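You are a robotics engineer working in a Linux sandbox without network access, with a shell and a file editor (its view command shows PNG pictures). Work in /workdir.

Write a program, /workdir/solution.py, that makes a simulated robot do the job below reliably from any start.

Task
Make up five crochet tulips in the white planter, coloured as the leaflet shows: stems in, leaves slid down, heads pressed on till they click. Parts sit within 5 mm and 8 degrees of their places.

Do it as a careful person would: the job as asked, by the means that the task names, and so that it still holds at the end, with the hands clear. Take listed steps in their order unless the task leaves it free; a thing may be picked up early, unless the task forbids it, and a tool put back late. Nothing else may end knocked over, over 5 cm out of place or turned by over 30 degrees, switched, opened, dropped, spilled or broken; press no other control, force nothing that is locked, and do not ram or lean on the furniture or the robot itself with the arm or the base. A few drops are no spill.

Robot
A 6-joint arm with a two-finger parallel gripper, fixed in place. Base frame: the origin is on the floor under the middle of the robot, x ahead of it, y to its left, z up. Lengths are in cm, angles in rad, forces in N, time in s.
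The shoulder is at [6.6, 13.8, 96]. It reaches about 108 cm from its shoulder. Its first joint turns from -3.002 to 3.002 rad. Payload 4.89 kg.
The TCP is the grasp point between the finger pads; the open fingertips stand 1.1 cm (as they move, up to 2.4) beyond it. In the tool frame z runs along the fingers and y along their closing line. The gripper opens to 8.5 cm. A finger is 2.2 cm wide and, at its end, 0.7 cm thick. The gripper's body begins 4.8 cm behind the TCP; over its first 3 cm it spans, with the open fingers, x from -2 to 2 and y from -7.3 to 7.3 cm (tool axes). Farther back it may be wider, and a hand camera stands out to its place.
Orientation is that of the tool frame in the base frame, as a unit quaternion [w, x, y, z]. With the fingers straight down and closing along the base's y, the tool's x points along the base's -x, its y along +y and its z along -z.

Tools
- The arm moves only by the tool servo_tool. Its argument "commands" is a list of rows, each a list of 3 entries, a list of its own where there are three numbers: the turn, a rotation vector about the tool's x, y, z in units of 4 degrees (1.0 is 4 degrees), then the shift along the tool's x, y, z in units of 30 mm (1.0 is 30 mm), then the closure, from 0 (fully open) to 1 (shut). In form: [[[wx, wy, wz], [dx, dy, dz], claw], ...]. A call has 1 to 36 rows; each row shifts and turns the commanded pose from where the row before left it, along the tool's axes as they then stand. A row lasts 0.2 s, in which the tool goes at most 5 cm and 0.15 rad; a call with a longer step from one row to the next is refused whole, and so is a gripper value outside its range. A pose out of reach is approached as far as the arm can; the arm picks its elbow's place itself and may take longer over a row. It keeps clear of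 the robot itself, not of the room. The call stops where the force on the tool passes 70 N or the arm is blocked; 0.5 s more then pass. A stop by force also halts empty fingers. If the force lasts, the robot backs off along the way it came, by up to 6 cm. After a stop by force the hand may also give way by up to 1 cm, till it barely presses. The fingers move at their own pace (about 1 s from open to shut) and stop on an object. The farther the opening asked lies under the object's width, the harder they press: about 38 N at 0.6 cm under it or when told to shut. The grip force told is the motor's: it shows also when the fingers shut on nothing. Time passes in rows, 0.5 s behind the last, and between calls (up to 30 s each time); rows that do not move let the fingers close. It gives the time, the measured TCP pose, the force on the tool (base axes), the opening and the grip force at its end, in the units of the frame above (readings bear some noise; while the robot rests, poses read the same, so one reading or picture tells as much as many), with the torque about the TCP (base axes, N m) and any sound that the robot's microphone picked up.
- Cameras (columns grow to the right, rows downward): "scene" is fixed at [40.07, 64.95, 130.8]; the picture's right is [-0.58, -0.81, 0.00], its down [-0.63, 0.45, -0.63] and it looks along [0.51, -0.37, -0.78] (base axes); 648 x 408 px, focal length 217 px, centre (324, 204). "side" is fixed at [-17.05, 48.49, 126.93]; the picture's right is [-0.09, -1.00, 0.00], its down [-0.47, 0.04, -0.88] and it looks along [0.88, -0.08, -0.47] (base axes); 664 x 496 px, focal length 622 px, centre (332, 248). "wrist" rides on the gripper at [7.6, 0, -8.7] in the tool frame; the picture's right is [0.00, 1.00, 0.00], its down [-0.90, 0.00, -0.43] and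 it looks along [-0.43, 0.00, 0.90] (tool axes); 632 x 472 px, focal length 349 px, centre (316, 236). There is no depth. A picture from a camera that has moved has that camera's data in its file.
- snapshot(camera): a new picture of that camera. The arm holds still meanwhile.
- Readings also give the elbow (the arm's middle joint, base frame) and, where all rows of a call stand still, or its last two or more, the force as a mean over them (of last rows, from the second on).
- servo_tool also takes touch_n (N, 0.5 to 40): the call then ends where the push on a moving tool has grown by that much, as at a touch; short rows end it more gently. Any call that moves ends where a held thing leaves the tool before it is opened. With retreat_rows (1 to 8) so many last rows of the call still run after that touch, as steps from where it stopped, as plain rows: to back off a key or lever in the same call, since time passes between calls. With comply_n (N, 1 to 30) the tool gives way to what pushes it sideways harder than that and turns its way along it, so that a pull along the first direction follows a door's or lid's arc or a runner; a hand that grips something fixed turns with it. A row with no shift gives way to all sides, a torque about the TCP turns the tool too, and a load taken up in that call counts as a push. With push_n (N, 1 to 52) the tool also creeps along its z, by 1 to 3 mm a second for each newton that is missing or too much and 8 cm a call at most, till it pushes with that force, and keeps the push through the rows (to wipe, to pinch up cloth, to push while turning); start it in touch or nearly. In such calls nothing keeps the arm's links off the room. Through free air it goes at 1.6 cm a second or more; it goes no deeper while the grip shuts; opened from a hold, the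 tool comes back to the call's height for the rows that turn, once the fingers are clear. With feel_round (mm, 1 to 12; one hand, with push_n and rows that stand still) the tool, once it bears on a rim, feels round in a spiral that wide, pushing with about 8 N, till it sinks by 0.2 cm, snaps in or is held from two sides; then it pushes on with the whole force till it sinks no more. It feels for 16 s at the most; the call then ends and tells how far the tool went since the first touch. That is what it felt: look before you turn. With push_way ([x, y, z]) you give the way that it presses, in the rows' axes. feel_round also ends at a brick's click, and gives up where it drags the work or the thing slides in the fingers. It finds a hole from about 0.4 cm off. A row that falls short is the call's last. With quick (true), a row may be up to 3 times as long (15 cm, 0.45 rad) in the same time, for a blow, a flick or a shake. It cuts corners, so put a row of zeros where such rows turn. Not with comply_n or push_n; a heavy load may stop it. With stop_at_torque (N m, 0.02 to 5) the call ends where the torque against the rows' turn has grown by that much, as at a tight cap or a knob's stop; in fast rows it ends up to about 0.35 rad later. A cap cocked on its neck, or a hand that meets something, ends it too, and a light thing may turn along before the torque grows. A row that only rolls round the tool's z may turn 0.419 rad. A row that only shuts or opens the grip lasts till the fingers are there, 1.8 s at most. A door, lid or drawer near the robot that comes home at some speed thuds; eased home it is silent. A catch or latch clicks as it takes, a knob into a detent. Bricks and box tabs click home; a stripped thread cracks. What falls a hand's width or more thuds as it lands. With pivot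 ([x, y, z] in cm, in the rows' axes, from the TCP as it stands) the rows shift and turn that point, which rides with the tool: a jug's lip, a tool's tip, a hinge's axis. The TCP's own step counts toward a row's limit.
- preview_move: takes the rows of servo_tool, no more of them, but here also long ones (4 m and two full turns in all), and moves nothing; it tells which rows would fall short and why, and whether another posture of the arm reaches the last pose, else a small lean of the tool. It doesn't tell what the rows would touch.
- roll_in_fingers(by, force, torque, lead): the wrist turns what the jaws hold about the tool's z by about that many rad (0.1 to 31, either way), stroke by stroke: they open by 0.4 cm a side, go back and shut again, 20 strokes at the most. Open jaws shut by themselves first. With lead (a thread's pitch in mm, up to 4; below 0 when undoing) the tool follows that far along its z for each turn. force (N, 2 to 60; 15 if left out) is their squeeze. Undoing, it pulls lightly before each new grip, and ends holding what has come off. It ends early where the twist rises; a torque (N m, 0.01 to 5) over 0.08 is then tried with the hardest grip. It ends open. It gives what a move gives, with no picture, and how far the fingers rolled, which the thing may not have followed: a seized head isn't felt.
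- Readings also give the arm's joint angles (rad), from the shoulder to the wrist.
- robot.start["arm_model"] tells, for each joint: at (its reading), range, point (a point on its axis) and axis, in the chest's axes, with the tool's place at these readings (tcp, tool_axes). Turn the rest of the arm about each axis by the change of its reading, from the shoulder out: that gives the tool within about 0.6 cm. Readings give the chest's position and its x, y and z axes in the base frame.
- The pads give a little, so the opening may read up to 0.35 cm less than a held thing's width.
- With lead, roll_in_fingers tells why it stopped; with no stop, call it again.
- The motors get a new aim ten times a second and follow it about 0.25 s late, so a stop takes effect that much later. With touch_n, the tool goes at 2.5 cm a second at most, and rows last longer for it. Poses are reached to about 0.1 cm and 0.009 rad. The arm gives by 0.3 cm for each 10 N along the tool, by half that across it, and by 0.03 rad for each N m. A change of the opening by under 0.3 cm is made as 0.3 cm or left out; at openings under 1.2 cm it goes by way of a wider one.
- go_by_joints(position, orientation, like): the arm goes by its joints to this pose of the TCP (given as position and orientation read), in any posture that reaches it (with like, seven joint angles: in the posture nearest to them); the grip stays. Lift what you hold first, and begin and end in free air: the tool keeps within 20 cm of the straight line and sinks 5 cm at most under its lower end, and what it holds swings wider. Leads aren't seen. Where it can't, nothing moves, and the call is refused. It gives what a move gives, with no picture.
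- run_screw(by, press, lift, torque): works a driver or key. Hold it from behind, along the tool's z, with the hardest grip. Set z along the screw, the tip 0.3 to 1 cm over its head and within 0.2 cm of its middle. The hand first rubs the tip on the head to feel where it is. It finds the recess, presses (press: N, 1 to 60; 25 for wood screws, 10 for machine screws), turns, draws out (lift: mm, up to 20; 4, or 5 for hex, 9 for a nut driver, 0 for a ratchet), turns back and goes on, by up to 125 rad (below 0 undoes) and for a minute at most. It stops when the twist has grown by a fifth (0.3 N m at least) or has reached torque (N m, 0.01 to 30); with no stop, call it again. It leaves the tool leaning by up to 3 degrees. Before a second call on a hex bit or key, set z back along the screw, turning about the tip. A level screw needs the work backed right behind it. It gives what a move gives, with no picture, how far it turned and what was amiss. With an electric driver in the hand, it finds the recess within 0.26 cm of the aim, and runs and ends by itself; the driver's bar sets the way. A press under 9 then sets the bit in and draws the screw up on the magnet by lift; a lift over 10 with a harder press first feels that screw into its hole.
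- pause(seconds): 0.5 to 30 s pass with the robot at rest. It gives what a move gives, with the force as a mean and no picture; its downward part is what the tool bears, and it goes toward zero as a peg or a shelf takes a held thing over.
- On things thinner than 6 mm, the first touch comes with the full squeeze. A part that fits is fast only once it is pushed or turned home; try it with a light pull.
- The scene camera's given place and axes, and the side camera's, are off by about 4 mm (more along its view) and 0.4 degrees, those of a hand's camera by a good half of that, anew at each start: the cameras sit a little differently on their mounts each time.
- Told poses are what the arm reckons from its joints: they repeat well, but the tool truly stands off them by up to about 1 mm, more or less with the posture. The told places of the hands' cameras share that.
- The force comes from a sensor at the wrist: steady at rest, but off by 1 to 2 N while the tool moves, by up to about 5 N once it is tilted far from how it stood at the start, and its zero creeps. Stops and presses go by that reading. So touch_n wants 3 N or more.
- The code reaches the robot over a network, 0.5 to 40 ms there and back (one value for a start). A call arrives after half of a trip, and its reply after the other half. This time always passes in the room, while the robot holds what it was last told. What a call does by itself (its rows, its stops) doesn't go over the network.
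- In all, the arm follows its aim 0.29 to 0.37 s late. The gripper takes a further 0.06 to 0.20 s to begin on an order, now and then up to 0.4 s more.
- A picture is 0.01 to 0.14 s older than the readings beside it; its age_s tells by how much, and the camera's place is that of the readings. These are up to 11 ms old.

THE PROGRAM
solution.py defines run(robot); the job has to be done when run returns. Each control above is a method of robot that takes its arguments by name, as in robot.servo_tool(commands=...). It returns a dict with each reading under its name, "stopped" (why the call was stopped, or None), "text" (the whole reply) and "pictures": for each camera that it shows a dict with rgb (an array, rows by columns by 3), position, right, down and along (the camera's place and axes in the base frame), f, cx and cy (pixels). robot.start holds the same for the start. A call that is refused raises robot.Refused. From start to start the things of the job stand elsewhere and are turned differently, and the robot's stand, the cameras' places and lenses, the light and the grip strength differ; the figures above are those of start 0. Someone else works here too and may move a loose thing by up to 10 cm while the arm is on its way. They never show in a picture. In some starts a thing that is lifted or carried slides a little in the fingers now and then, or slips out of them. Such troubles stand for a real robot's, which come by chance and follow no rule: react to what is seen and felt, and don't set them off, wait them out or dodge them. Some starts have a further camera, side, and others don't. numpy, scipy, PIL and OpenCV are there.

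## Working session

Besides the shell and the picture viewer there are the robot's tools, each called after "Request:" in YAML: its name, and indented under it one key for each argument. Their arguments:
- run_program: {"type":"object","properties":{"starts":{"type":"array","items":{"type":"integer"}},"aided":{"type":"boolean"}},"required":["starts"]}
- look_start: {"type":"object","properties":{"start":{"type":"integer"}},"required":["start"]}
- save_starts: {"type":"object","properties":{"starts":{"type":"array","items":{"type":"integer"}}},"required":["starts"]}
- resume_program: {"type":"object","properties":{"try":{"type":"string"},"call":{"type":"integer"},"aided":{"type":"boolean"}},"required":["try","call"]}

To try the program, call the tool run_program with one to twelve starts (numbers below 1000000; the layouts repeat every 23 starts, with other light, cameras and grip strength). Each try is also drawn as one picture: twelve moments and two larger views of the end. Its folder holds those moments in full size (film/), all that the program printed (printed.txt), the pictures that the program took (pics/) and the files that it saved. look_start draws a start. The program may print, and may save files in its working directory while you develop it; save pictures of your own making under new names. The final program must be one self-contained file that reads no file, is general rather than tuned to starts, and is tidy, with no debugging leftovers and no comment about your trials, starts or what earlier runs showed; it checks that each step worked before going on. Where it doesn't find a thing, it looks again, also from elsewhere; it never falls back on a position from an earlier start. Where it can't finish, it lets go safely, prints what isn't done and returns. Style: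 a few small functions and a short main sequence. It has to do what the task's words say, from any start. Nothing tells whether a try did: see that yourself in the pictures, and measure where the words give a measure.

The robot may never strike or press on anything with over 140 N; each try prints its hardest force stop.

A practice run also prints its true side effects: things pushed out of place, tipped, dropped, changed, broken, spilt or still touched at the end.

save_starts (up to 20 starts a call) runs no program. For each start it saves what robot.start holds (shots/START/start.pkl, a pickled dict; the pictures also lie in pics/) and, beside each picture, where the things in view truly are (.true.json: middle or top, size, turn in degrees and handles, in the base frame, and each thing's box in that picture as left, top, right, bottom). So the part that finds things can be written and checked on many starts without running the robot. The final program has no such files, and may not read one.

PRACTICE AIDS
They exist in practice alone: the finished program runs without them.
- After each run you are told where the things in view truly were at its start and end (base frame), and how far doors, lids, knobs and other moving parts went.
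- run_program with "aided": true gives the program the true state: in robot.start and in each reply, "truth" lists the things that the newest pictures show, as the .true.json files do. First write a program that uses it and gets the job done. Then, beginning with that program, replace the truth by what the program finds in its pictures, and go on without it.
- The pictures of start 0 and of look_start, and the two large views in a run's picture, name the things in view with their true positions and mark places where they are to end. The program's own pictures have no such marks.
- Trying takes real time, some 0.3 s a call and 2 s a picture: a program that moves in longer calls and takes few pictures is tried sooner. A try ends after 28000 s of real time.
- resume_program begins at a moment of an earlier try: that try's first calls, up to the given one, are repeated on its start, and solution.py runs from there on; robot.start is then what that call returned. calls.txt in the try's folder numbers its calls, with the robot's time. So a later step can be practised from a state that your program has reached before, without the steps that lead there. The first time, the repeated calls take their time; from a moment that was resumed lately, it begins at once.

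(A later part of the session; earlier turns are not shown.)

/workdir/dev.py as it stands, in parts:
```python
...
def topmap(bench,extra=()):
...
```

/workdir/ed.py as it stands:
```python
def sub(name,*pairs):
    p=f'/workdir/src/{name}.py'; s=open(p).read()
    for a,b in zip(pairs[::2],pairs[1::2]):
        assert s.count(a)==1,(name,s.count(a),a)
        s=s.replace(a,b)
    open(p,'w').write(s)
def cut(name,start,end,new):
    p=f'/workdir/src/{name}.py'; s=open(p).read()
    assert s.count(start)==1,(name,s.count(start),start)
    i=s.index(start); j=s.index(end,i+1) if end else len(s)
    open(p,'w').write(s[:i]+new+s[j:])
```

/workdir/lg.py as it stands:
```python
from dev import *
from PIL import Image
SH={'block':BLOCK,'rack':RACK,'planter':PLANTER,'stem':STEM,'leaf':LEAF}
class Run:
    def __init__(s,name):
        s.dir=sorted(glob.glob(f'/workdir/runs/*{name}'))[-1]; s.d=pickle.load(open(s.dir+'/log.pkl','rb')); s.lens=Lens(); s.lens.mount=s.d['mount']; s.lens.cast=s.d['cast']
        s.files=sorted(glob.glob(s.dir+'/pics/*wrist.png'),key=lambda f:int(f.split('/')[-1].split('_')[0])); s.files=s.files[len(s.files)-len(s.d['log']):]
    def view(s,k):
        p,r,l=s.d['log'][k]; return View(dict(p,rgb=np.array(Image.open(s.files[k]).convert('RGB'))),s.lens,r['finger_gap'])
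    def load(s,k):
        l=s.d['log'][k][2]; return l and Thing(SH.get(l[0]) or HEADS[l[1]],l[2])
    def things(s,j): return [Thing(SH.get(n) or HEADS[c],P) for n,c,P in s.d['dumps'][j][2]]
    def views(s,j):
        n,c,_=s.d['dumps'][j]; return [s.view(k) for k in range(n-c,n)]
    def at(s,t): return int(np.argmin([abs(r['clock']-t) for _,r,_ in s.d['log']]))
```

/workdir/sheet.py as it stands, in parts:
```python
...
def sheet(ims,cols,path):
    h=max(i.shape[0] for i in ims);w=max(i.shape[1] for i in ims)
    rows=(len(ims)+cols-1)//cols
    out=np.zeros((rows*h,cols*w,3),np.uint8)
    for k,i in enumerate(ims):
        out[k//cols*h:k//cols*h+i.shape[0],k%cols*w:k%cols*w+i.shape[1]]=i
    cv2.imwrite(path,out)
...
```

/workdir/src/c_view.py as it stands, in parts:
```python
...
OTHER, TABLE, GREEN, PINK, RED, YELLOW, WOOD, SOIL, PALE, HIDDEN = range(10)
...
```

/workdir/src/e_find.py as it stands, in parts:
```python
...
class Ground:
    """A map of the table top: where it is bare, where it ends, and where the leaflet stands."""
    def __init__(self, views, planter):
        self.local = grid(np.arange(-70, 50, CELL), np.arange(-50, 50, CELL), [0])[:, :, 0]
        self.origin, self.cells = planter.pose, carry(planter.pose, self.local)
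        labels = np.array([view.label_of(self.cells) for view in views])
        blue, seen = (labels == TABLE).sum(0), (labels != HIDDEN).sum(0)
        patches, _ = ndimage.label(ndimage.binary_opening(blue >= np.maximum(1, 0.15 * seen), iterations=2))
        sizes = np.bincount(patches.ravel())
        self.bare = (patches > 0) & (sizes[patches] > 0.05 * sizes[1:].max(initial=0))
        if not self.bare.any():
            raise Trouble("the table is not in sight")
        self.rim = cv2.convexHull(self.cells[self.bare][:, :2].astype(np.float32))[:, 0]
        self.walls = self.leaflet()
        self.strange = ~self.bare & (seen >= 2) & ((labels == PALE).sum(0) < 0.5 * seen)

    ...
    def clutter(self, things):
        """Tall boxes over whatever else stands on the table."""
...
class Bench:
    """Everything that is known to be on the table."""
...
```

View /workdir/v/sheet.png

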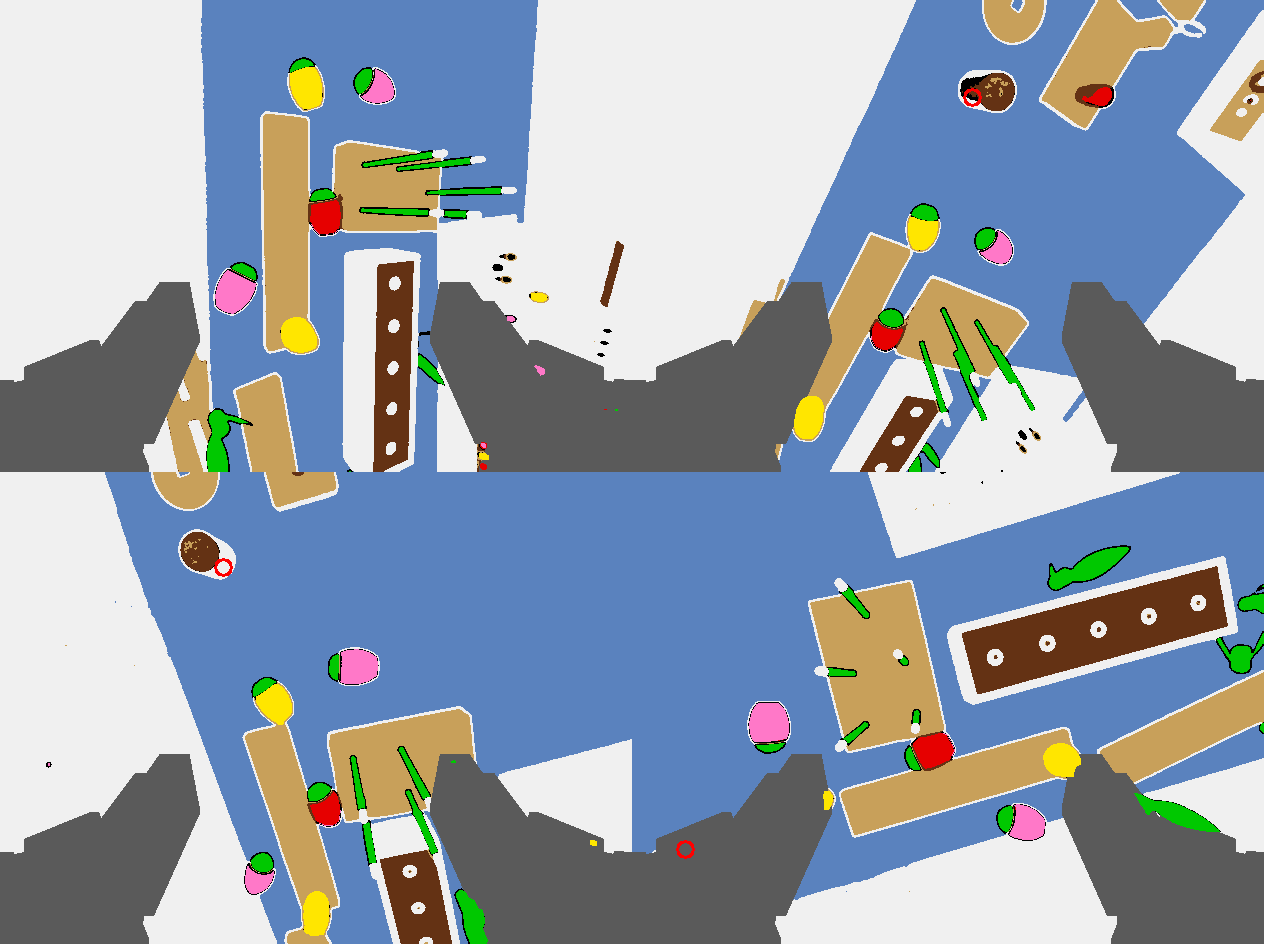

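```bash
cd /workdir; export OMP_NUM_THREADS=1 OPENBLAS_NUM_THREADS=1; cat > e6.py <<'EOF'
from ed import *
sub('e_find','''self.strange = ~self.bare & (seen >= 2) & ((labels == PALE).sum(0) < 0.5 * seen)''','''self.strange = ~self.bare & (seen >= 1)''')
EOF
python e6.py; cat > t25.py <<'EOF'
from lg import *
import os
done=set(); ims=[]
for d in sorted(glob.glob('runs/*/log.pkl'))[::-1]:
    name=d.split('/')[1]; s=int(name.split('start')[1])%23
    if s in done or int(name[:3])<18 or 28<=int(name[:3])<=34: continue
    R=Run(name)
    if not R.d['dumps']: continue
    done.add(s); j=0 if sys.argv[1]=='0' else len(R.d['dumps'])-1
    th=R.things(j); b=Bench(th[0]); b.things=th; V=R.views(j); b.ground=g=Ground(V,b.planter); b.fixed=g.walls+g.clutter(th)
    im=topmap(b); im[g.strange.T[::-1][30:230],1]+=60; cv2.putText(im,name,(3,15),0,.5,(255,255,255)); ims.append(im[:,:280])
sheet(ims,5,'v/sheet.png')
EOF
python t25.py 0
```

```text
(no output)
```

View /workdir/v/sheet.png

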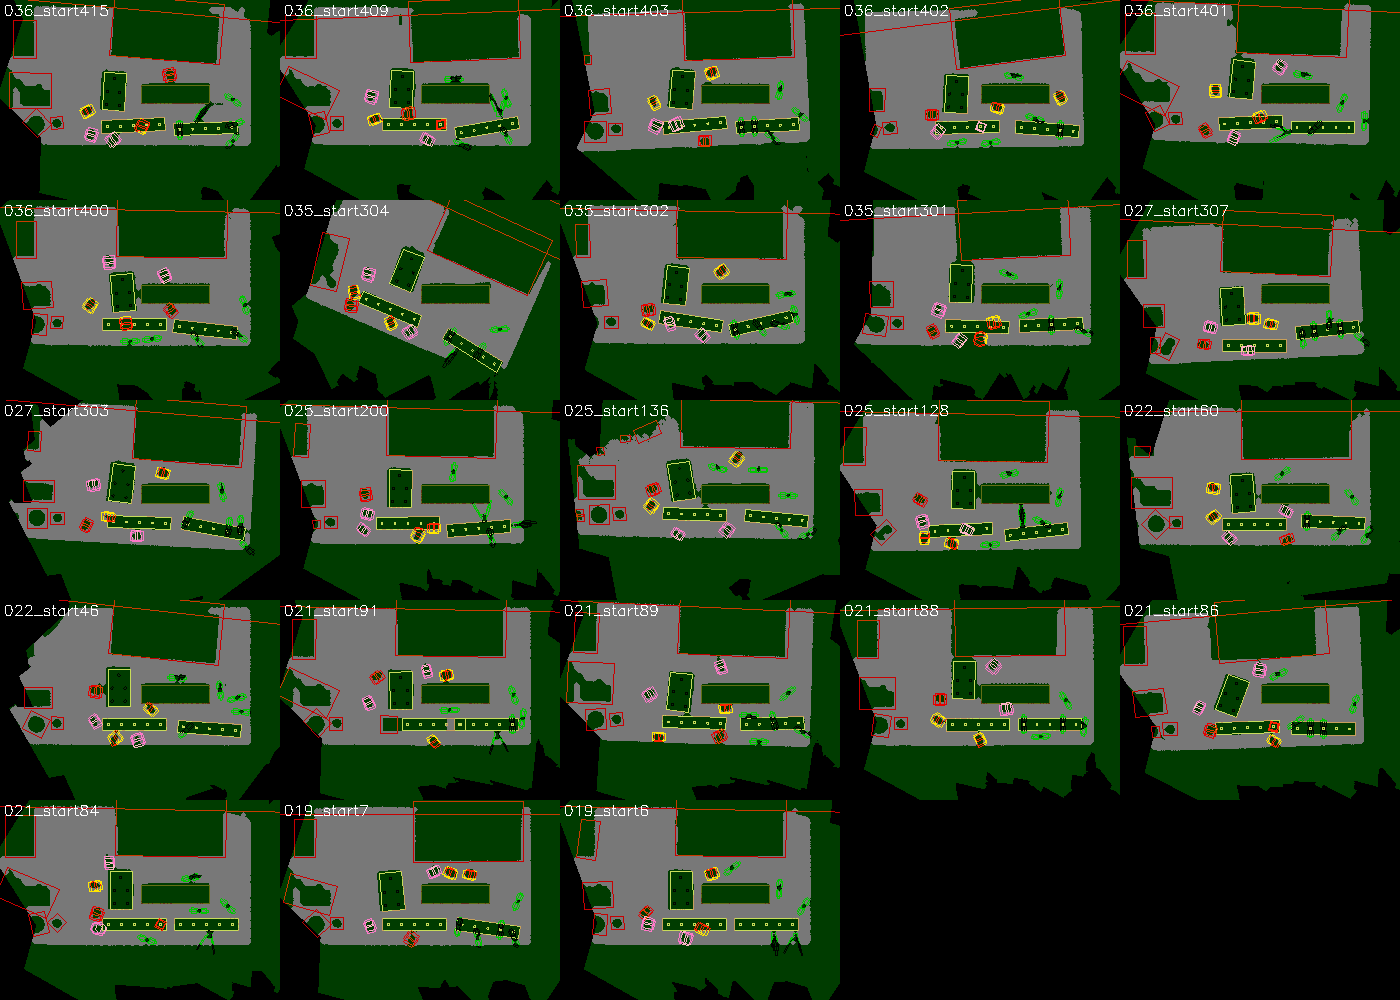

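```bash
cd /workdir; f(){ grep -v -E "  row|STOPPED| peck" runs/$1/notes.txt | grep -B$3 -A$4 "$2" | cut -c1-140; echo; }; f 036_start402 "176.02" 5 16; f 036_start402 "missed the leaf" 4 5; f 036_start401 "DROP leaf" 1 20; f 036_start401 "missed the head" 4 1; f 036_start415 "has been moved" 3 5
```

```text
STUDY pic 39 19 things; weakest [0.11 0.77 0.78]
SHIFT stem [ 54.77 -53.32  78.02] to [ 54.04 -14.58  76.62] 6.27 77 rough 0 0.0
 look stem [ 54.77 -53.32  78.02] [ 0.22 -0.05  0.02] [ 0.89 33.  ]
 grasp 0.8 26.3 [-0.33 -0.08  0.26] [-0.7, 2.0, -3.0]
 load [ 0.23 -0.   -0.29] [0.08 1.58 0.08] [ 0.45 17.  ]
  slid [ 3.05  0.03 -2.93] [  0.46 176.02  -0.24] 0.88
PRINT Looking again: the part has shifted in the fingers
 load [ 0.22 -0.02  0.1 ] [0.21 3.08 0.42] [  0.75 160.  ]
STUDY pic 52 18 things; weakest [0.13 0.7  0.7 ]
 load [ 0.17 -0.01  0.09] [-0.01  2.46  0.15] [ 0.51 82.  ]
 mouth [ 0.03 -0.03  0.01] [ 0.85 17.  ]
 home [-0.02 -0.03  0.1 ] [-0.8, 2.2, -2.5] 
 left [ 0.   -0.1   0.02] [0.35 0.09 1.49] [ 0.69 45.  ]
PLACE stem 0 grip 12 [0.28 0.28 0.  ] t 397.6
 look stem [ 45.53 -36.95  82.32] [-0.15  0.01  0.01] [ 0.84 29.  ]
 grasp 0.8 26.1 [-0.02 -0.03  0.  ] [0.5, -0.6, -0.2]
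 load [ 0.    0.   -0.13] [ 0.02 -0.65  0.01] [ 0.87 90.  ]
 mouth [-0.02 -0.02  0.02] [ 0.89 24.  ]
 home [-0.06  0.04  0.1 ] [0.0, -0.2, -0.1] 
 left [-0.08 -0.02  0.02] [ 0.14 -0.47 -1.6 ] [ 0.78 29.  ]
PLACE leaf 4 grip 41 [0.49 0.98 0.08] t 432.6
 look leaf [ 31.49 -34.81  75.39] [-0.04 -0.01 -0.01] [ 0.89 88.  ]

 left [-0.01 -0.02 -0.02] [ 0.16 -0.31 -0.25] [ 0.79 59.  ]
PLACE leaf 0 grip 79 [1.51 1.69 1.  ] t 679.1
 look leaf [ 39.81 -67.04  75.2 ] [0.06 0.01 0.01] [ 0.92 45.  ]
 grasp 0.56 22.1 [-0.1   0.32 -0.43] [-2.5, 2.4, 12.5]
PRINT Looking again: the fingers missed the leaf
STUDY pic 99 19 things; weakest [0.11 0.21 0.55]
PLACE leaf 0 grip 57 [1.48 1.74 1.  ] t 743.5
 look leaf [ 39.84 -67.83  75.14] [-0.04  0.02  0.01] [ 0.94 62.  ]
 grasp 0.51 22.3 [ 0.12 -0.32 -0.41] [-1.8, 2.9, 11.1]
PRINT Looking again: the fingers missed the leaf
STUDY pic 111 19 things; weakest [0.09 0.17 0.53]
PLACE leaf 0 grip 3 [1.36 1.44 0.12] t 813.1
 look leaf [ 39.86 -68.78  75.17] [0.03 0.05 0.  ] [ 0.9 37. ]
 grasp 0.08 18.3 [-0.02 -0.07 -0.03] [-0.4, -0.2, -2.6]
 load [-1.25 -0.2   0.2 ] [-1.75 -8.36 -0.96] [ 0.96 68.  ]

 mouth [0.03 0.02 0.06] [ 0.75 57.  ]
DROP leaf [ 58.63 -55.8   90.78]
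PRINT Looking again: the part has slipped out of the fingers
STUDY pic 66 19 things; weakest [0.05 0.23 0.29]
MEND leaf 2 3 1.5566497622875246 t 509.6
 look leaf [ 58.65 -54.83  90.03] [ 0.06  0.01 -0.  ] [ 0.74 55.  ]
 grasp 0.07 20.6 [-0.04 -0.04  0.01] [0.0, 0.8, 2.0]
 stuck [ 0.06 -0.03  9.19] [-0.6, -2.0, 1.6]
 stuck [ 0.09 -0.02  9.2 ] [-0.6, -1.4, 2.7]
 stuck [-0.   -0.08  9.21] [-0.6, -1.2, 2.4]
 stuck [-0.18  0.1   9.2 ] [-0.8, -1.0, 2.5]
 home [-0.2   0.29  9.21] [-0.6, -1.4, 1.7] 
 left [0.05 0.41 0.03] [ 0.46  0.23 13.16] [ 0.29 38.  ]
PRINT Looking again: the leaf has not stayed where it was put
STUDY pic 79 19 things; weakest [0.04 0.25 0.56]
MEND leaf 2 56 4.89247277167402 t 591.6
 look leaf [ 58.6  -55.93  80.52] [0.01 0.02 0.  ] [ 0.74 51.  ]
 grasp 0.07 20.2 [-0.04 -0.02 -0.03] [0.2, 1.3, 3.6]
 home [-0.03  0.02 -0.19] [-0.3, 1.5, 5.9] 
 left [-0.03 -0.03  0.01] [ 0.55  0.11 -1.02] [ 0.71 55.  ]
PLACE leaf 1 grip 41 [0.67 0.85 0.08] t 618.7
 look leaf [ 66.32 -58.69  75.3 ] [-0.06  0.05 -0.  ] [ 0.91 88.  ]

 left [0.06 0.06 0.1 ] [0.11 0.55 5.4 ] [ 0.8 47. ]
PLACE head 0 grip 6 [1.61 0.58 0.04] t 1086.8
 look head [ 69.45 -49.7   75.85] [ 0.02 -0.01 -0.  ] [ 0.94 51.  ]
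 grasp 0.0 22.9 [0.11 0.15 0.07] [0.8, 1.2, 2.5]
PRINT Looking again: the fingers missed the head
STUDY pic 135 19 things; weakest [0.15 0.22 0.34]

 left [ 0.01 -0.03 -0.02] [ 0.34 -0.95 -2.95] [ 0.79 69.  ]
PLACE leaf 0 grip 81 [1.67 2.05 1.  ] t 770.2
 look leaf [ 56.8  -18.17  75.16] [ 0.37 -0.28  0.01] [ 0.07 58.  ]
PRINT Looking again: the leaf has been moved
STUDY pic 99 19 things; weakest [0.16 0.22 0.32]
PLACE leaf 0 grip 20 [3.46 0.91 0.08] t 826.0
 look leaf [ 57.65 -17.06  75.23] [-0.07  0.07  0.  ] [ 0.78 86.  ]
 grasp 0.08 22.4 [0.08 0.06 0.04] [-0.7, 0.1, 1.8]
 load [-0.15 -0.03  0.05] [ 2.16 -1.37  2.45] [  0.96 222.  ]
```

```bash
cd /workdir && ls && wc -l src/*.py && cat final.sh build.sh && cat src/a_geo.py src/h_skills.py
```

```text
base0.py
build.sh
cal.py
cal0.npy
calls.py
clean_dev.py
cs.py
dev.py
drop_hook.py
drops.py
e1.py
e2.py
e3.py
e4.py
e5.py
e6.py
ed.py
ev.sh
exp1.py
final.sh
final_v1.py
final_v2.py
fp.py
g.py
hook.py
ld.py
lg.py
lib0.py
pics
pk.py
rect.py
runs
shapecal.py
sheet.py
shots
sim.py
sim2.py
solution.py
src
src_bak1
src_bak2
src_bak3
start0
survey.py
t1.py
t10.py
t11.py
t12.py
t13.py
t14.py
t15.py
t16.py
t17.py
t18.py
t19.py
t2.py
t20.py
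t21.py
t22.py
t23.py
t24.py
t25.py
t3.py
t4.py
t5.py
t6.py
t7.py
t8.py
t9.py
v
why.py
why2.py
  247 src/a_geo.py
  180 src/c_view.py
  182 src/d_parts.py
  280 src/e_find.py
  267 src/f_plan.py
  154 src/g_hand.py
  278 src/h_skills.py
  232 src/i_job.py
   91 src/j_main.py
    4 src/survey_only.py
   13 src/z_dev.py
 1928 total
#!/bin/bash
cd /workdir
cat src/[a-j]_*.py | grep -v '# dev$' > solution.py
python -c "import ast;ast.parse(open('solution.py').read())" && wc -l solution.py
#!/bin/bash
cd /workdir && cat src/?_*.py > solution.py && python -c "import ast;ast.parse(open('solution.py').read())" && wc -l solution.py
"""Makes up five crochet tulips in the white planter: stems in, leaves down, heads clicked on.

The hand camera finds the parts by fitting their outlines; a small planner picks a grip that
suits both the place where a part lies and the place where it goes. Lengths are in cm.
"""
import contextlib
import copy
import functools
import itertools
import typing

import cv2
import numpy as np
from scipy import ndimage
from scipy.optimize import least_squares
from scipy.spatial.transform import Rotation

X, Y, Z = np.eye(3)
DEG = np.pi / 180


class Trouble(Exception):
    """A step did not go as planned; the state has to be looked at again."""


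# ---------------------------------------------------------------- frames (4 x 4 matrices)

def unit(v):
    v = np.asarray(v, float)
    return v / np.maximum(np.linalg.norm(v, axis=-1, keepdims=True), 1e-9)


def shift(v):
    v = np.asarray(v, float)
    T = np.broadcast_to(np.eye(4), v.shape[:-1] + (4, 4)).copy()
    T[..., :3, 3] = v
    return T


def turn(rotvec):
    rotvec = np.asarray(rotvec, float)
    T = shift(np.zeros_like(rotvec))
    T[..., :3, :3] = Rotation.from_rotvec(rotvec.reshape(-1, 3)).as_matrix().reshape(T[..., :3, :3].shape)
    return T


def frame(origin, z, y):
    """The frame at origin with this z axis, its y axis as near to y as can be."""
    z = unit(z)
    x = unit(np.cross(y, z))
    T = shift(origin + 0 * x)
    T[..., :3, 0], T[..., :3, 1], T[..., :3, 2] = x, np.cross(z, x), z
    return T


def inverse(T):
    return np.linalg.inv(T)


def place(T):
    return T[..., :3, 3]


def axis(T, k=2):
    return T[..., :3, k]


def carry(T, points):
    """Points of the frame T, in the frame in which T is given."""
    return points @ np.swapaxes(T[..., :3, :3], -1, -2) + T[..., None, :3, 3]


def rotvec(T):
    return Rotation.from_matrix(T[..., :3, :3]).as_rotvec()


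def heading(angle):
    angle = np.asarray(angle, float)
    return np.stack([np.cos(angle), np.sin(angle), 0 * angle], -1)


def circle(radius, count):
    return radius * heading(2 * np.pi * np.arange(count) / count)


def between(a, b):
    """The angle between two directions."""
    return np.arccos(np.clip(np.sum(unit(a) * unit(b), -1), -1, 1))


def apart(A, B):
    return np.linalg.norm(place(A) - place(B), axis=-1)


def unlike(A, B):
    """How far apart two poses are, counting their turn as the shift that it makes 10 cm away."""
    return np.linalg.norm(carry(A, 10 * np.eye(3)) - carry(B, 10 * np.eye(3)), axis=-1).max(-1)


def blend(A, B, fractions):
    """Poses on the straight way from A to B."""
    s = np.asarray(fractions, float)[:, None]
    return shift(s * (place(B) - place(A))) @ A @ turn(s * rotvec(inverse(A) @ B))


def grid(*ranges):
    return np.stack(np.meshgrid(*ranges, indexing="ij"), -1)


# ---------------------------------------------------------------- the arm and the hand

UPPER_ARM, FOREARM, SIDE_STEP, WRIST_LINK, TOOL_LENGTH = 42.5, 39.2, 13.4, 10.0, 24.2
JOINT_LOW = np.array([-2.9, -1.5, 0.22, -1.05, 0.45, -2.99])
JOINT_HIGH = np.array([2.9, 1.85, 2.72, 4.65, 2.69, 2.99])
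MAST = np.array([-13.7, -15.6])
FULL_GAP, SHUT = 8.5, 0.025
CAMERA = frame(np.array([7.58, 0.0, -8.72]), [-0.4303, 0, 0.9027], [-0.9027, 0, -0.4303])


class Arm:
    """Kinematics of the arm in its elbow-up posture."""

    def __init__(self, start):
        self.shoulder = np.add(start["chest position"], start["arm_model"]["point"][0])
        self.barred = []

    def links(self, q):
        """Elbow, end of the forearm, the two wrist centres and the tool's pose."""
        out = heading(q[..., 0])
        side = np.cross(Z, out)
        lift, bend, pitch, yaw, roll = (q[..., k, None] for k in range(1, 6))
        tip = lift + bend - pitch
        link = out * np.cos(tip) - Z * np.sin(tip)
        z = (-Z * np.cos(tip) - out * np.sin(tip)) * np.sin(yaw) + side * np.cos(yaw)
        x = -link * np.cos(roll) - np.cross(z, link) * np.sin(roll)
        elbow = self.shoulder + UPPER_ARM * (out * np.sin(lift) + Z * np.cos(lift))
        fore = elbow + FOREARM * (out * np.sin(lift + bend) + Z * np.cos(lift + bend))
        inner = fore + SIDE_STEP * side
        outer = inner + WRIST_LINK * link
        return elbow, fore, inner, outer, frame(outer + TOOL_LENGTH * z, z, np.cross(z, x))

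    def pose(self, q):
        return self.links(q)[-1]

    def joints(self, T):
        """Joint angles for tool poses; not a number where they are out of reach."""
        x, z = axis(T, 0), axis(T)
        w = place(T) - TOOL_LENGTH * z - self.shoulder
        with np.errstate(invalid="ignore"):
            pan = np.arctan2(w[..., 1], w[..., 0]) - np.arcsin(SIDE_STEP / np.hypot(w[..., 0], w[..., 1]))
            out = heading(pan)
            side = np.cross(Z, out)
            link = unit(np.cross(z, side))
            w = w - WRIST_LINK * link
            far, up = np.sum(w * out, -1), w[..., 2]
            bend = np.arccos((far ** 2 + up ** 2 - UPPER_ARM ** 2 - FOREARM ** 2) / (2 * UPPER_ARM * FOREARM))
        lift = np.arctan2(far, up) - np.arctan2(FOREARM * np.sin(bend), UPPER_ARM + FOREARM * np.cos(bend))
        pitch = lift + bend - np.arctan2(-link[..., 2], np.sum(link * out, -1))
        roll = np.arctan2(-np.sum(x * np.cross(z, link), -1), -np.sum(x * link, -1))
        return np.stack([pan, lift, bend, pitch, between(z, side), roll], -1)

    def slack(self, q):
        """How far the arm is from its joints' ends, its mast, itself and postures that failed (below 0: beyond)."""
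        elbow, fore, _, _, T = self.links(q)
        forearm = elbow[..., None, :] + np.linspace(0, 1.05, 8)[:, None] * (fore - elbow)[..., None, :]
        around = forearm - self.shoulder
        mast = np.linalg.norm(around[..., :2] - MAST, axis=-1) - 9.7 - 0.35 * np.maximum(around[..., 2] - 42, 0)
        palm = carry(T, np.array([[0, 0, 0], [5, 0, -10]]))
        hand = np.linalg.norm(palm[..., None, :] - forearm[..., None, :, :], axis=-1) - 13
        limits = [q - JOINT_LOW, JOINT_HIGH - q, mast / 30, hand.min(-1) / 30]
        limits += [np.linalg.norm((q - bad)[..., :5], axis=-1, keepdims=True) - 0.25 for bad in self.barred]
        return np.nan_to_num(np.concatenate(limits, -1).min(-1), nan=-1.0)

    def balls(self, q):
        """Centres and radii of balls that fill the forearm and the wrist, with room to spare."""
        elbow, fore, inner, outer, T = self.links(q)
        s = np.linspace(0, 1, 4)[:, None]
        ends = ((fore + 0.45 * (elbow - fore), fore), (fore + 0.2 * (fore - inner), inner),
                (inner + 0.3 * (inner - outer), outer), (outer - 3 * axis(T), outer + 7 * axis(T)))
        centres = np.concatenate([a[..., None, :] + s * (b - a)[..., None, :] for a, b in ends], -2)
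        return centres, np.repeat([7.0, 7.0, 6.8, 5.6], 4)


def knuckle(gap):
    """Where the finger's inner link meets the finger: y and z in the tool's frame."""
    y = gap / 2 + 0.75
    return np.array([0, y, -7.75 + np.sqrt(5.73 ** 2 - (y - 1.3) ** 2)])


def solid(T, half, radius=0.0):
    """A box with rounded edges; with no width it is a rod, with no size a ball."""
    return T, np.asarray(half, float), radius


def bar(a, b, width, radius):
    a, b = np.asarray(a, float), np.asarray(b, float)
    T = frame((a + b) / 2, b - a, np.cross(b - a, X + 1e-3 * Y))
    return solid(T, [width, 0, np.linalg.norm(b - a) / 2], radius)


def hand_solids(gap):
    """The gripper and its camera in the tool's frame; the first ten solids are the fingers."""
    k = knuckle(gap)
    swing = np.arcsin((k[1] - 1.3) / 5.73)
    outer = k + [0, 2.0, -0.6]
    driver = np.array([0, 3.06, -8.35]) + 3.2 * np.array([0, np.sin(swing + 1.03), np.cos(swing + 1.03)])
    finger = [solid(shift([0, gap / 2 + 0.35, k[2] + 2.57]), [0.8, 0.05, 1.58], 0.3),
              solid(shift([0, gap / 2 + 0.98, k[2] + 2.1]), [0.5, 0.02, 1.45], 0.3),
              bar(k, outer, 0.75, 0.6), bar(k, [0, 1.3, -7.75], 1.35, 0.6), bar(outer, driver, 0.85, 0.65)]
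    body = [solid(shift([0, 0, -6.0]), [0.5, 1.0, 0], 1.1), solid(shift([0, 0, -8.6]), [0, 2.3, 0], 2.2),
            solid(shift([0, 0, -12.2]), [1.7, 1.7, 0], 2.0), solid(shift([0, 0, -15.5]), [0, 0, 1.0], 3.9),
            solid(shift([-4.45, 0, -10.35]), [0.3, 0.5, 0.9], 1.1),
            solid(CAMERA @ shift([0, 0, -1.2]), [0.5, 0.5, 0.3], 1.15), bar([7, 0, -10.9], [3.7, 0, -12.3], 0, 1.0)]
    return finger + [(turn(np.pi * Z) @ T, h, r) for T, h, r in finger] + body


def balls_of(solids):
    """Centres and radii of balls that fill these solids."""
    centres, radii = [], []
    for T, half, radius in solids:
        counts = [1 if h < 0.1 else int(np.ceil(2 * h / (1.7 * radius))) + 1 for h in half]
        points = grid(*(np.linspace(-h, h, n) * (n > 1) for h, n in zip(half, counts))).reshape(-1, 3)
        centres.append(carry(T, points))
        radii.append(np.full(len(points), radius + max(h * (n == 1) for h, n in zip(half, counts))))
    return np.concatenate(centres), np.concatenate(radii)


def corners(T, half, radius):
    return carry(T, grid([-1, 1], [-1, 1], [-1, 1]).reshape(-1, 3) * (half + radius))


def distance(points, body):
    """Signed distance of points from a solid."""
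    T, half, radius = body
    d = np.abs((points - place(T)) @ T[:3, :3]) - half
    return np.linalg.norm(np.maximum(d, 0), axis=-1) + np.minimum(d.max(-1), 0) - radius


def blocks_sight(eye, points, body):
    """Whether a solid's box lies between the eye and each point."""
    T, half, radius = body
    start, way = (eye - place(T)) @ T[:3, :3], (points - eye) @ T[:3, :3]
    way = np.where(np.abs(way) < 1e-9, 1e-9, way)
    a, b = (-half - radius - start) / way, (half + radius - start) / way
    enter, leave = np.minimum(a, b).max(-1), np.maximum(a, b).min(-1)
    return (enter < leave) & (enter < 1) & (enter > 0)



# ---------------------------------------------------------------- taking and placing

TIP_HEIGHT = STEM_LENGTH - STEM_DEPTH
# How deep a part goes in, how deep it has to be to count as caught, and the spacing of the search for its mouth.
FITS = {"stem": (STEM_DEPTH, 1.2, 0.12), "leaf": (TIP_HEIGHT, 2.0, 0.06), "head": (SOCKET_DEPTH, 0.5, 0.12)}
LIFT = {"stem": 3.6, "leaf": 2.5, "head": 2.5}
PADS = grid(np.linspace(-1, 1, 5), [0], np.linspace(-1, 2.5, 8)).reshape(-1, 3)


class Seat:
    """The place of one part in the planter, and the mouth (a hole or a stem's tip) that leads to it."""

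    def __init__(self, bench, shape, hole):
        self.bench, self.shape, self.hole = bench, shape, hole
        self.clicked, self.passed, self.mended = False, False, 0
        self.depth, self.caught, self.play = FITS[shape.name]

    @property
    def mouth(self):
        hole = self.bench.planter.pose @ shift(HOLES[self.hole])
        return Thing(RING, hole) if self.shape is STEM else Thing(TIP, hole @ shift(-STEM_DEPTH * Z))

    @property
    def goal(self):
        """The part as it is to end; leaves point across the planter."""
        pose = self.bench.planter.pose @ turn(np.pi / 2 * Z)
        pose[:3, 3] = self.mouth.middle - self.depth * Z
        return Thing(self.shape, pose)

    @property
    def part(self):
        """The part that is on this seat or on its way down to it."""
        for thing in self.bench.of(self.shape):
            off = place(thing.pose) - place(self.goal.pose)
            if np.hypot(off[0], off[1]) < 0.8 and -0.8 < off[2] < self.depth + 0.3 and axis(thing.pose)[2] > 0.8:
                return thing
        return None

    @property
    def done(self):
        """Whether the part is home; one that has passed once, or resists mending, is judged less strictly."""
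        part, goal = self.part, self.goal
        if not part:
            return False
        off, allowed = part.middle - goal.middle, 1.0 if self.passed else min(0.65 + 0.15 * self.mended, 1.0)
        home = abs(off[2]) < 0.45 and between(axis(part.pose), Z) < 7 * DEG
        if self.shape is LEAF:
            home &= abs(axis(part.pose, 0) @ axis(goal.pose, 1)) < np.sin(6.5 * DEG * allowed)
        elif self.shape is not STEM:
            home &= self.clicked and np.hypot(off[0], off[1]) < 0.5 * allowed
        self.passed |= home
        return home

    def rate(self, planner, grips, solids):
        """For each grip, the cost of seating the part with it, and the tool's pose when it lets go."""
        drops = (0, 2.5, 5, 7.2) if self.shape is LEAF else (0,)
        ends = [Thing(self.shape, shift(drop * Z) @ self.goal.pose) for drop in drops]
        rated = [planner.rate(grips.settled, end, solids, self.depth - drop + 1.5) for drop, end in zip(drops, ends)]
        costs = np.array([cost + 0.22 * drop for drop, (cost, _) in zip(drops, rated)])
        return costs.min(0), np.array([poses for _, poses in rated])[costs.argmin(0), np.arange(costs.shape[1])]


def grasp(hand, bench, part, grip, T):
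    """Closes the fingers on a part, after a last look at it."""
    hand.gap = grip.gap
    hand.travel(T @ shift(-STANDOFF * Z), bench.solids())
    view, screens = hand.look(), bench.screens()
    bench.glance(view)
    seen = at_rest(fit(part, [view], screens, (0.2, 0.2, 0.05, 0.02, 0.02, 0.05)))
    note(" look", part.shape.name, part.middle, seen.middle - part.middle, np.round(support(seen, [view], screens), 2))  # dev
    if support(seen, [view], screens)[0] > 0.4:
        T, part.pose = seen.pose @ inverse(part.pose) @ T, seen.pose
    elif share_missing(part, view, screens) > 0.2:
        raise Trouble(f"the {part.shape.name} has been moved")
    hand.slide(T @ shift(-0.6 * STANDOFF * Z))
    if not hand.slide(T, 0.5, touch_n=6) and apart(hand.pose, T) > 0.4:
        hand.planner.balked.append(T)
        note(" inway", place(inverse(T) @ hand.pose), hand.reading["wrist_force"], hand.reading["moment"], "T", place(T), axis(T), axis(T, 1), hand.planner.clearance(np.array([hand.pose, T]), hand.balls, bench.solids([part]))); hand.look()  # dev
        raise Trouble(f"something is in the way of the {part.shape.name}")
    if grip.sink:
        hand.slide(shift(-grip.sink * Z) @ T, 0.06, touch_n=3.5)
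    hand.set_gap(0.0)
    note(" grasp", hand.reading["finger_gap"], hand.reading["grasp_force"], place(inverse(T) @ hand.pose), hand.reading["wrist_force"])  # dev
    if not max(SHUT, grip.width - 0.4) < hand.reading["finger_gap"] < grip.width + grip.wider:
        hand.planner.balked.append(T)
        hand.set_gap(grip.gap)
        raise Trouble(f"the fingers missed the {part.shape.name}")
    bench.things.remove(part)
    hand.load, hand.grip = Thing(part.shape, inverse(grip.pose if grip.settled is None else grip.settled)), grip


def likely_holds(shape, views):
    """The poses between the pads whose outlines come nearest to edges in the pictures."""
    poses = holds(shape.name)
    shares, counts = np.array([support(Thing(shape, pose), views[:2], slack=12) for pose in poses]).T
    yield from poses[np.argsort((0.4 - shares) * np.sqrt(counts))[:8]]


def refit_load(hand, views):
    """Finds how the part really sits in the fingers, even if it has turned or slid in them.

    Tells whether the pictures agree with that.
    """
    views, load = [view.from_tool() for view in views], hand.load
    sway, gain = (0.03, 0.25) if load.shape.name == "head" else (0.08, 0.12)
    best = fit(load, views, (), (0.25, 0.1, 0.25, 0.03, sway, 0.03))
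    share, count = support(best, views, slack=2.5)
    note(" load", best.middle - hand.load.middle, rotvec(best.pose @ inverse(hand.load.pose)) / DEG, np.round(support(best, views, slack=2.5), 2))  # dev
    slips = [turn(angle * DEG * Y) @ load.pose for angle in (0, 10, -10, 22, -22, 38, -38)]
    slips += [load.pose @ shift(slid * Z) for slid in (-1, -2, 1)]
    for guesses, enough in ((slips, 0.8), (likely_holds(load.shape, views), 0.5)):
        for pose in guesses if share < enough else ():
            other = fit(Thing(load.shape, pose), views, (), (1, 0.15, 1, 0.05, 0.3, 0.05), 40)
            held = min(distance(PADS, body).min() for body in other.solids) < 0.2
            if held and support(other, views, slack=2.5)[0] > max(share + gain, 0.4):
                best, share = other, support(other, views, slack=2.5)[0]
                note("  slid", best.middle - hand.load.middle, rotvec(best.pose @ inverse(hand.load.pose)) / DEG, round(share, 2))  # dev
    if share > 0.25:
        hand.load = best
    return share > 0.25 or count < 30


def vantage_points(hand, bench, mouth, P):
    """Two poses of the tool, with the load near P, from which the camera sees the mouth."""
    offsets = np.concatenate([circle(0, 1), circle(2.5, 8), circle(4.5, 8), circle(9, 8)])
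    offsets = np.concatenate([offsets + height * Z for height in (2.2, 3.5, 5, 7.5)])
    poses = shift(offsets) @ P @ inverse(hand.load.pose)
    marks = mouth.middle + 0.6 * np.array([X, -X, Y, -Y, Z] + [-2 * Z, -4 * Z] * (mouth.shape is TIP))
    local = carry(inverse(poses), marks)
    bearing = carry(inverse(CAMERA), local)
    seen = np.all(np.abs(bearing[..., :2]) < bearing[..., 2:] * [0.75, 0.55], -1)
    for body in hand_solids(hand.reading["finger_gap"])[:10] + hand.load.solids:
        seen &= ~blocks_sight(place(CAMERA), local, body)
    eyes = place(poses @ CAMERA)
    for body in (body for head in HEADS.values() for thing in bench.of(head) for body in thing.solids):
        seen &= ~np.array([blocks_sight(eye, marks, body) for eye in eyes])
    worth = seen.mean(1) - 0.04 * np.linalg.norm(offsets, axis=1)
    worth[hand.planner.clearance(poses, hand.balls, bench.solids()) < 0.6] = -np.inf
    rays = unit(mouth.middle - eyes)
    pairs = worth[:, None] + worth + 2.0 * np.minimum(between(rays[:, None], rays), 0.35)
    if not np.isfinite(pairs.max()):
        raise Trouble("there is no room over the planter")
    return sorted(poses[list(np.unravel_index(pairs.argmax(), pairs.shape))], key=lambda T: -T[2, 3])


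def find_mouth(mouth, views):
    """The mouth as the pictures show it, if they do; a stem may lean any way in its hole."""
    foot = mouth.middle - STEM_LENGTH * Z
    leans = np.concatenate([circle(0, 1), circle(1.1 * DEG, 6), circle(2.2 * DEG, 11)])
    guesses = [Thing(mouth.shape, shift(foot) @ turn(lean) @ shift(-foot) @ mouth.pose) for lean in leans]
    fits = [fit(guess, views, (), (0.2, 0.2, 0.06, 0.003, 0.003, 0.003), 6) for guess in guesses]
    seen = max(fits, key=lambda fitted: support(fitted, views)[0] - 0.1 * np.linalg.norm(fitted.middle - mouth.middle))
    note(" mouth", seen.middle - mouth.middle, np.round(support(seen, views), 2))  # dev
    share, count = support(seen, views)
    if count <= 8:
        return mouth
    if share < 0.2 or np.linalg.norm(seen.middle - mouth.middle) > 0.8:
        raise Trouble("the planter or its stem is not where it was")
    return seen


def aim(hand, bench, seat, P):
    """Looks at the load and at the mouth together; gives the pose of the load with its foot at the mouth."""
    mouth, views = seat.mouth, []
    for T in vantage_points(hand, bench, mouth, shift(mouth.middle - place(P)) @ P):
        hand.travel(T, bench.solids())
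        views.append(hand.look())
    if not refit_load(hand, views):
        raise Trouble("the part has shifted in the fingers")
    return shift(find_mouth(mouth, views).middle - place(P)) @ P


def feel_in(hand, seat, P, spacing):
    """Lowers the load gently at the points of a spiral about P until it goes into the mouth."""
    height = 1.0
    hand.heard = ""  # dev
    for k in range(18):
        offset = spacing * np.sqrt(k) * heading(2.4 * k)
        hand.slide_load(shift(offset + height * Z) @ P)
        hand.slide_load(shift(offset - (seat.caught + 0.25) * Z) @ P, 0.12, touch_n=3.5)
        foot = hand.pose @ hand.load.pose
        note(" peck", offset[:2], place(foot) - place(P), hand.reading["wrist_force"], hand.heard)  # dev
        height = place(foot)[2] - place(P)[2] + 0.4
        if height < 0.4 - seat.caught:
            return True
        if height > 1.1:
            break
        hand.slide_load(shift(0.4 * Z) @ foot)
    hand.slide_load(shift(max(height, 1.2) * Z) @ P, 0.5)
    return False


def height_of(hand, P):
    """How far the load is above the pose P."""
    return place(hand.pose @ hand.load.pose)[2] - place(P)[2]


def push_home(hand, seat, P):
    """Takes a load that is in its mouth down to P. Tells whether it may be let go."""
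    with contextlib.suppress(Trouble):
        if seat.shape.name == "head":
            return press_on(hand, seat, P)
        for force in (7, 10, 14, 18):
            hand.slide_load(shift((height_of(hand, P) + 0.3 * (force > 7)) * Z) @ P, 0.15)
            if hand.slide_load(shift(min(height_of(hand, P), 0.6) * Z) @ P, 0.5, touch_n=force):
                break
            note(" stuck", place(hand.pose @ hand.load.pose) - place(P), hand.reading["wrist_force"])  # dev
        hand.slide_load(shift(-0.3 * Z) @ P, 0.15, touch_n=5)
        note(" home", place(hand.pose @ hand.load.pose) - place(P), hand.reading["wrist_force"], hand.heard)  # dev
    if not hand.load:
        raise Trouble("the part has slipped out of the fingers")
    return True


def press_on(hand, seat, P):
    """Presses a head harder and harder till it clicks, unless it has missed the stem's tip."""
    hand.heard, clicked = "", seat.clicked
    for force in (6, 12, 20, 30, 42):
        hand.slide_load(shift(-(0.3 + 0.035 * force) * Z) @ P, 0.12, touch_n=force)
        note(" press", force, place(hand.pose @ hand.load.pose) - place(P), hand.reading["wrist_force"], hand.heard)  # dev
        clicked = clicked or "snap" in hand.heard or "click" in hand.heard
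        if clicked or abs(height_of(hand, P)) > 0.42:
            break
    seat.clicked = clicked or abs(height_of(hand, P)) < 0.2
    hand.slide_load(shift((height_of(hand, P) + 2.0 * (not seat.clicked)) * Z) @ P, 0.1 if seat.clicked else 0.4)
    return seat.clicked


def let_go(hand, bench, expected):
    """Opens, backs away, and looks whether the part has stayed as expected."""
    hand.load = None
    hand.set_gap(hand.grip.gap)
    bench.things.append(expected)
    hand.slide(hand.pose @ shift(-3 * Z), 0.6)
    poses = hand.pose @ shift(np.outer(np.linspace(3 - STANDOFF, 0, 7), Z))
    hand.slide(poses[np.argmax(hand.planner.arm.slack(hand.planner.arm.joints(poses)) > 0)])
    view, screens = hand.look(), bench.screens()
    seen = fit(expected, [view], screens, (0.15, 0.15, 0.1, 0.02, 0.02, 0.3))
    note(" left", seen.middle - expected.middle, rotvec(seen.pose @ inverse(expected.pose)) / DEG, np.round(support(seen, [view], screens), 2))  # dev
    if support(seen, [view], screens)[0] < 0.3:
        raise Trouble(f"the {expected.shape.name} has not stayed where it was put")
    expected.pose = at_rest(seen).pose


def insert(hand, bench, seat, T):
    """Puts the load on its seat; T is the tool's pose at the end."""
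    P = T @ hand.load.pose
    above = place(P)[2] - seat.mouth.middle[2]
    for attempt in range(3):
        start = aim(hand, bench, seat, P)
        line = shift(np.outer(np.linspace(above, 0, 6), Z)) @ start @ inverse(hand.load.pose)
        if hand.planner.clearance(line, hand_balls(round(hand.reading["finger_gap"], 1)), bench.solids()).min() < -0.1:
            raise Trouble("the part has shifted in the fingers")
        hand.travel(shift(1.2 * Z) @ line[-1], bench.solids())
        seat.clicked = seat.passed = False
        if feel_in(hand, seat, start, seat.play * (1 + 0.4 * attempt)):
            lean = (place(start) - place(P)) * (seat.shape is not STEM)
            found = place(hand.pose @ hand.load.pose) - place(start)
            if push_home(hand, seat, shift((found - lean) * [1, 1, 0] + above * Z) @ start):
                return let_go(hand, bench, seat.goal)
    raise Trouble(f"the {seat.shape.name} does not go in")


def set_down(hand, bench, T):
    """Puts the load down on the table; T is the tool's pose at the end."""
    P = T @ hand.load.pose
    hand.travel(shift(2.0 * Z) @ T, bench.solids())
    view = hand.look()
    bench.glance(view)
    refit_load(hand, [view])
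    if hand.planner.clearance(P @ inverse(hand.load.pose[None]), hand_balls(hand.grip.gap), bench.solids())[0] < -0.3:
        raise Trouble("the part has shifted in the fingers")
    hand.slide_load(shift(0.8 * Z) @ P, touch_n=8)
    hand.slide_load(shift(-0.3 * Z) @ P, 0.1, touch_n=3.5)
    note(" down", place(hand.pose @ hand.load.pose) - place(P))  # dev
    let_go(hand, bench, Thing(hand.load.shape, P))
```

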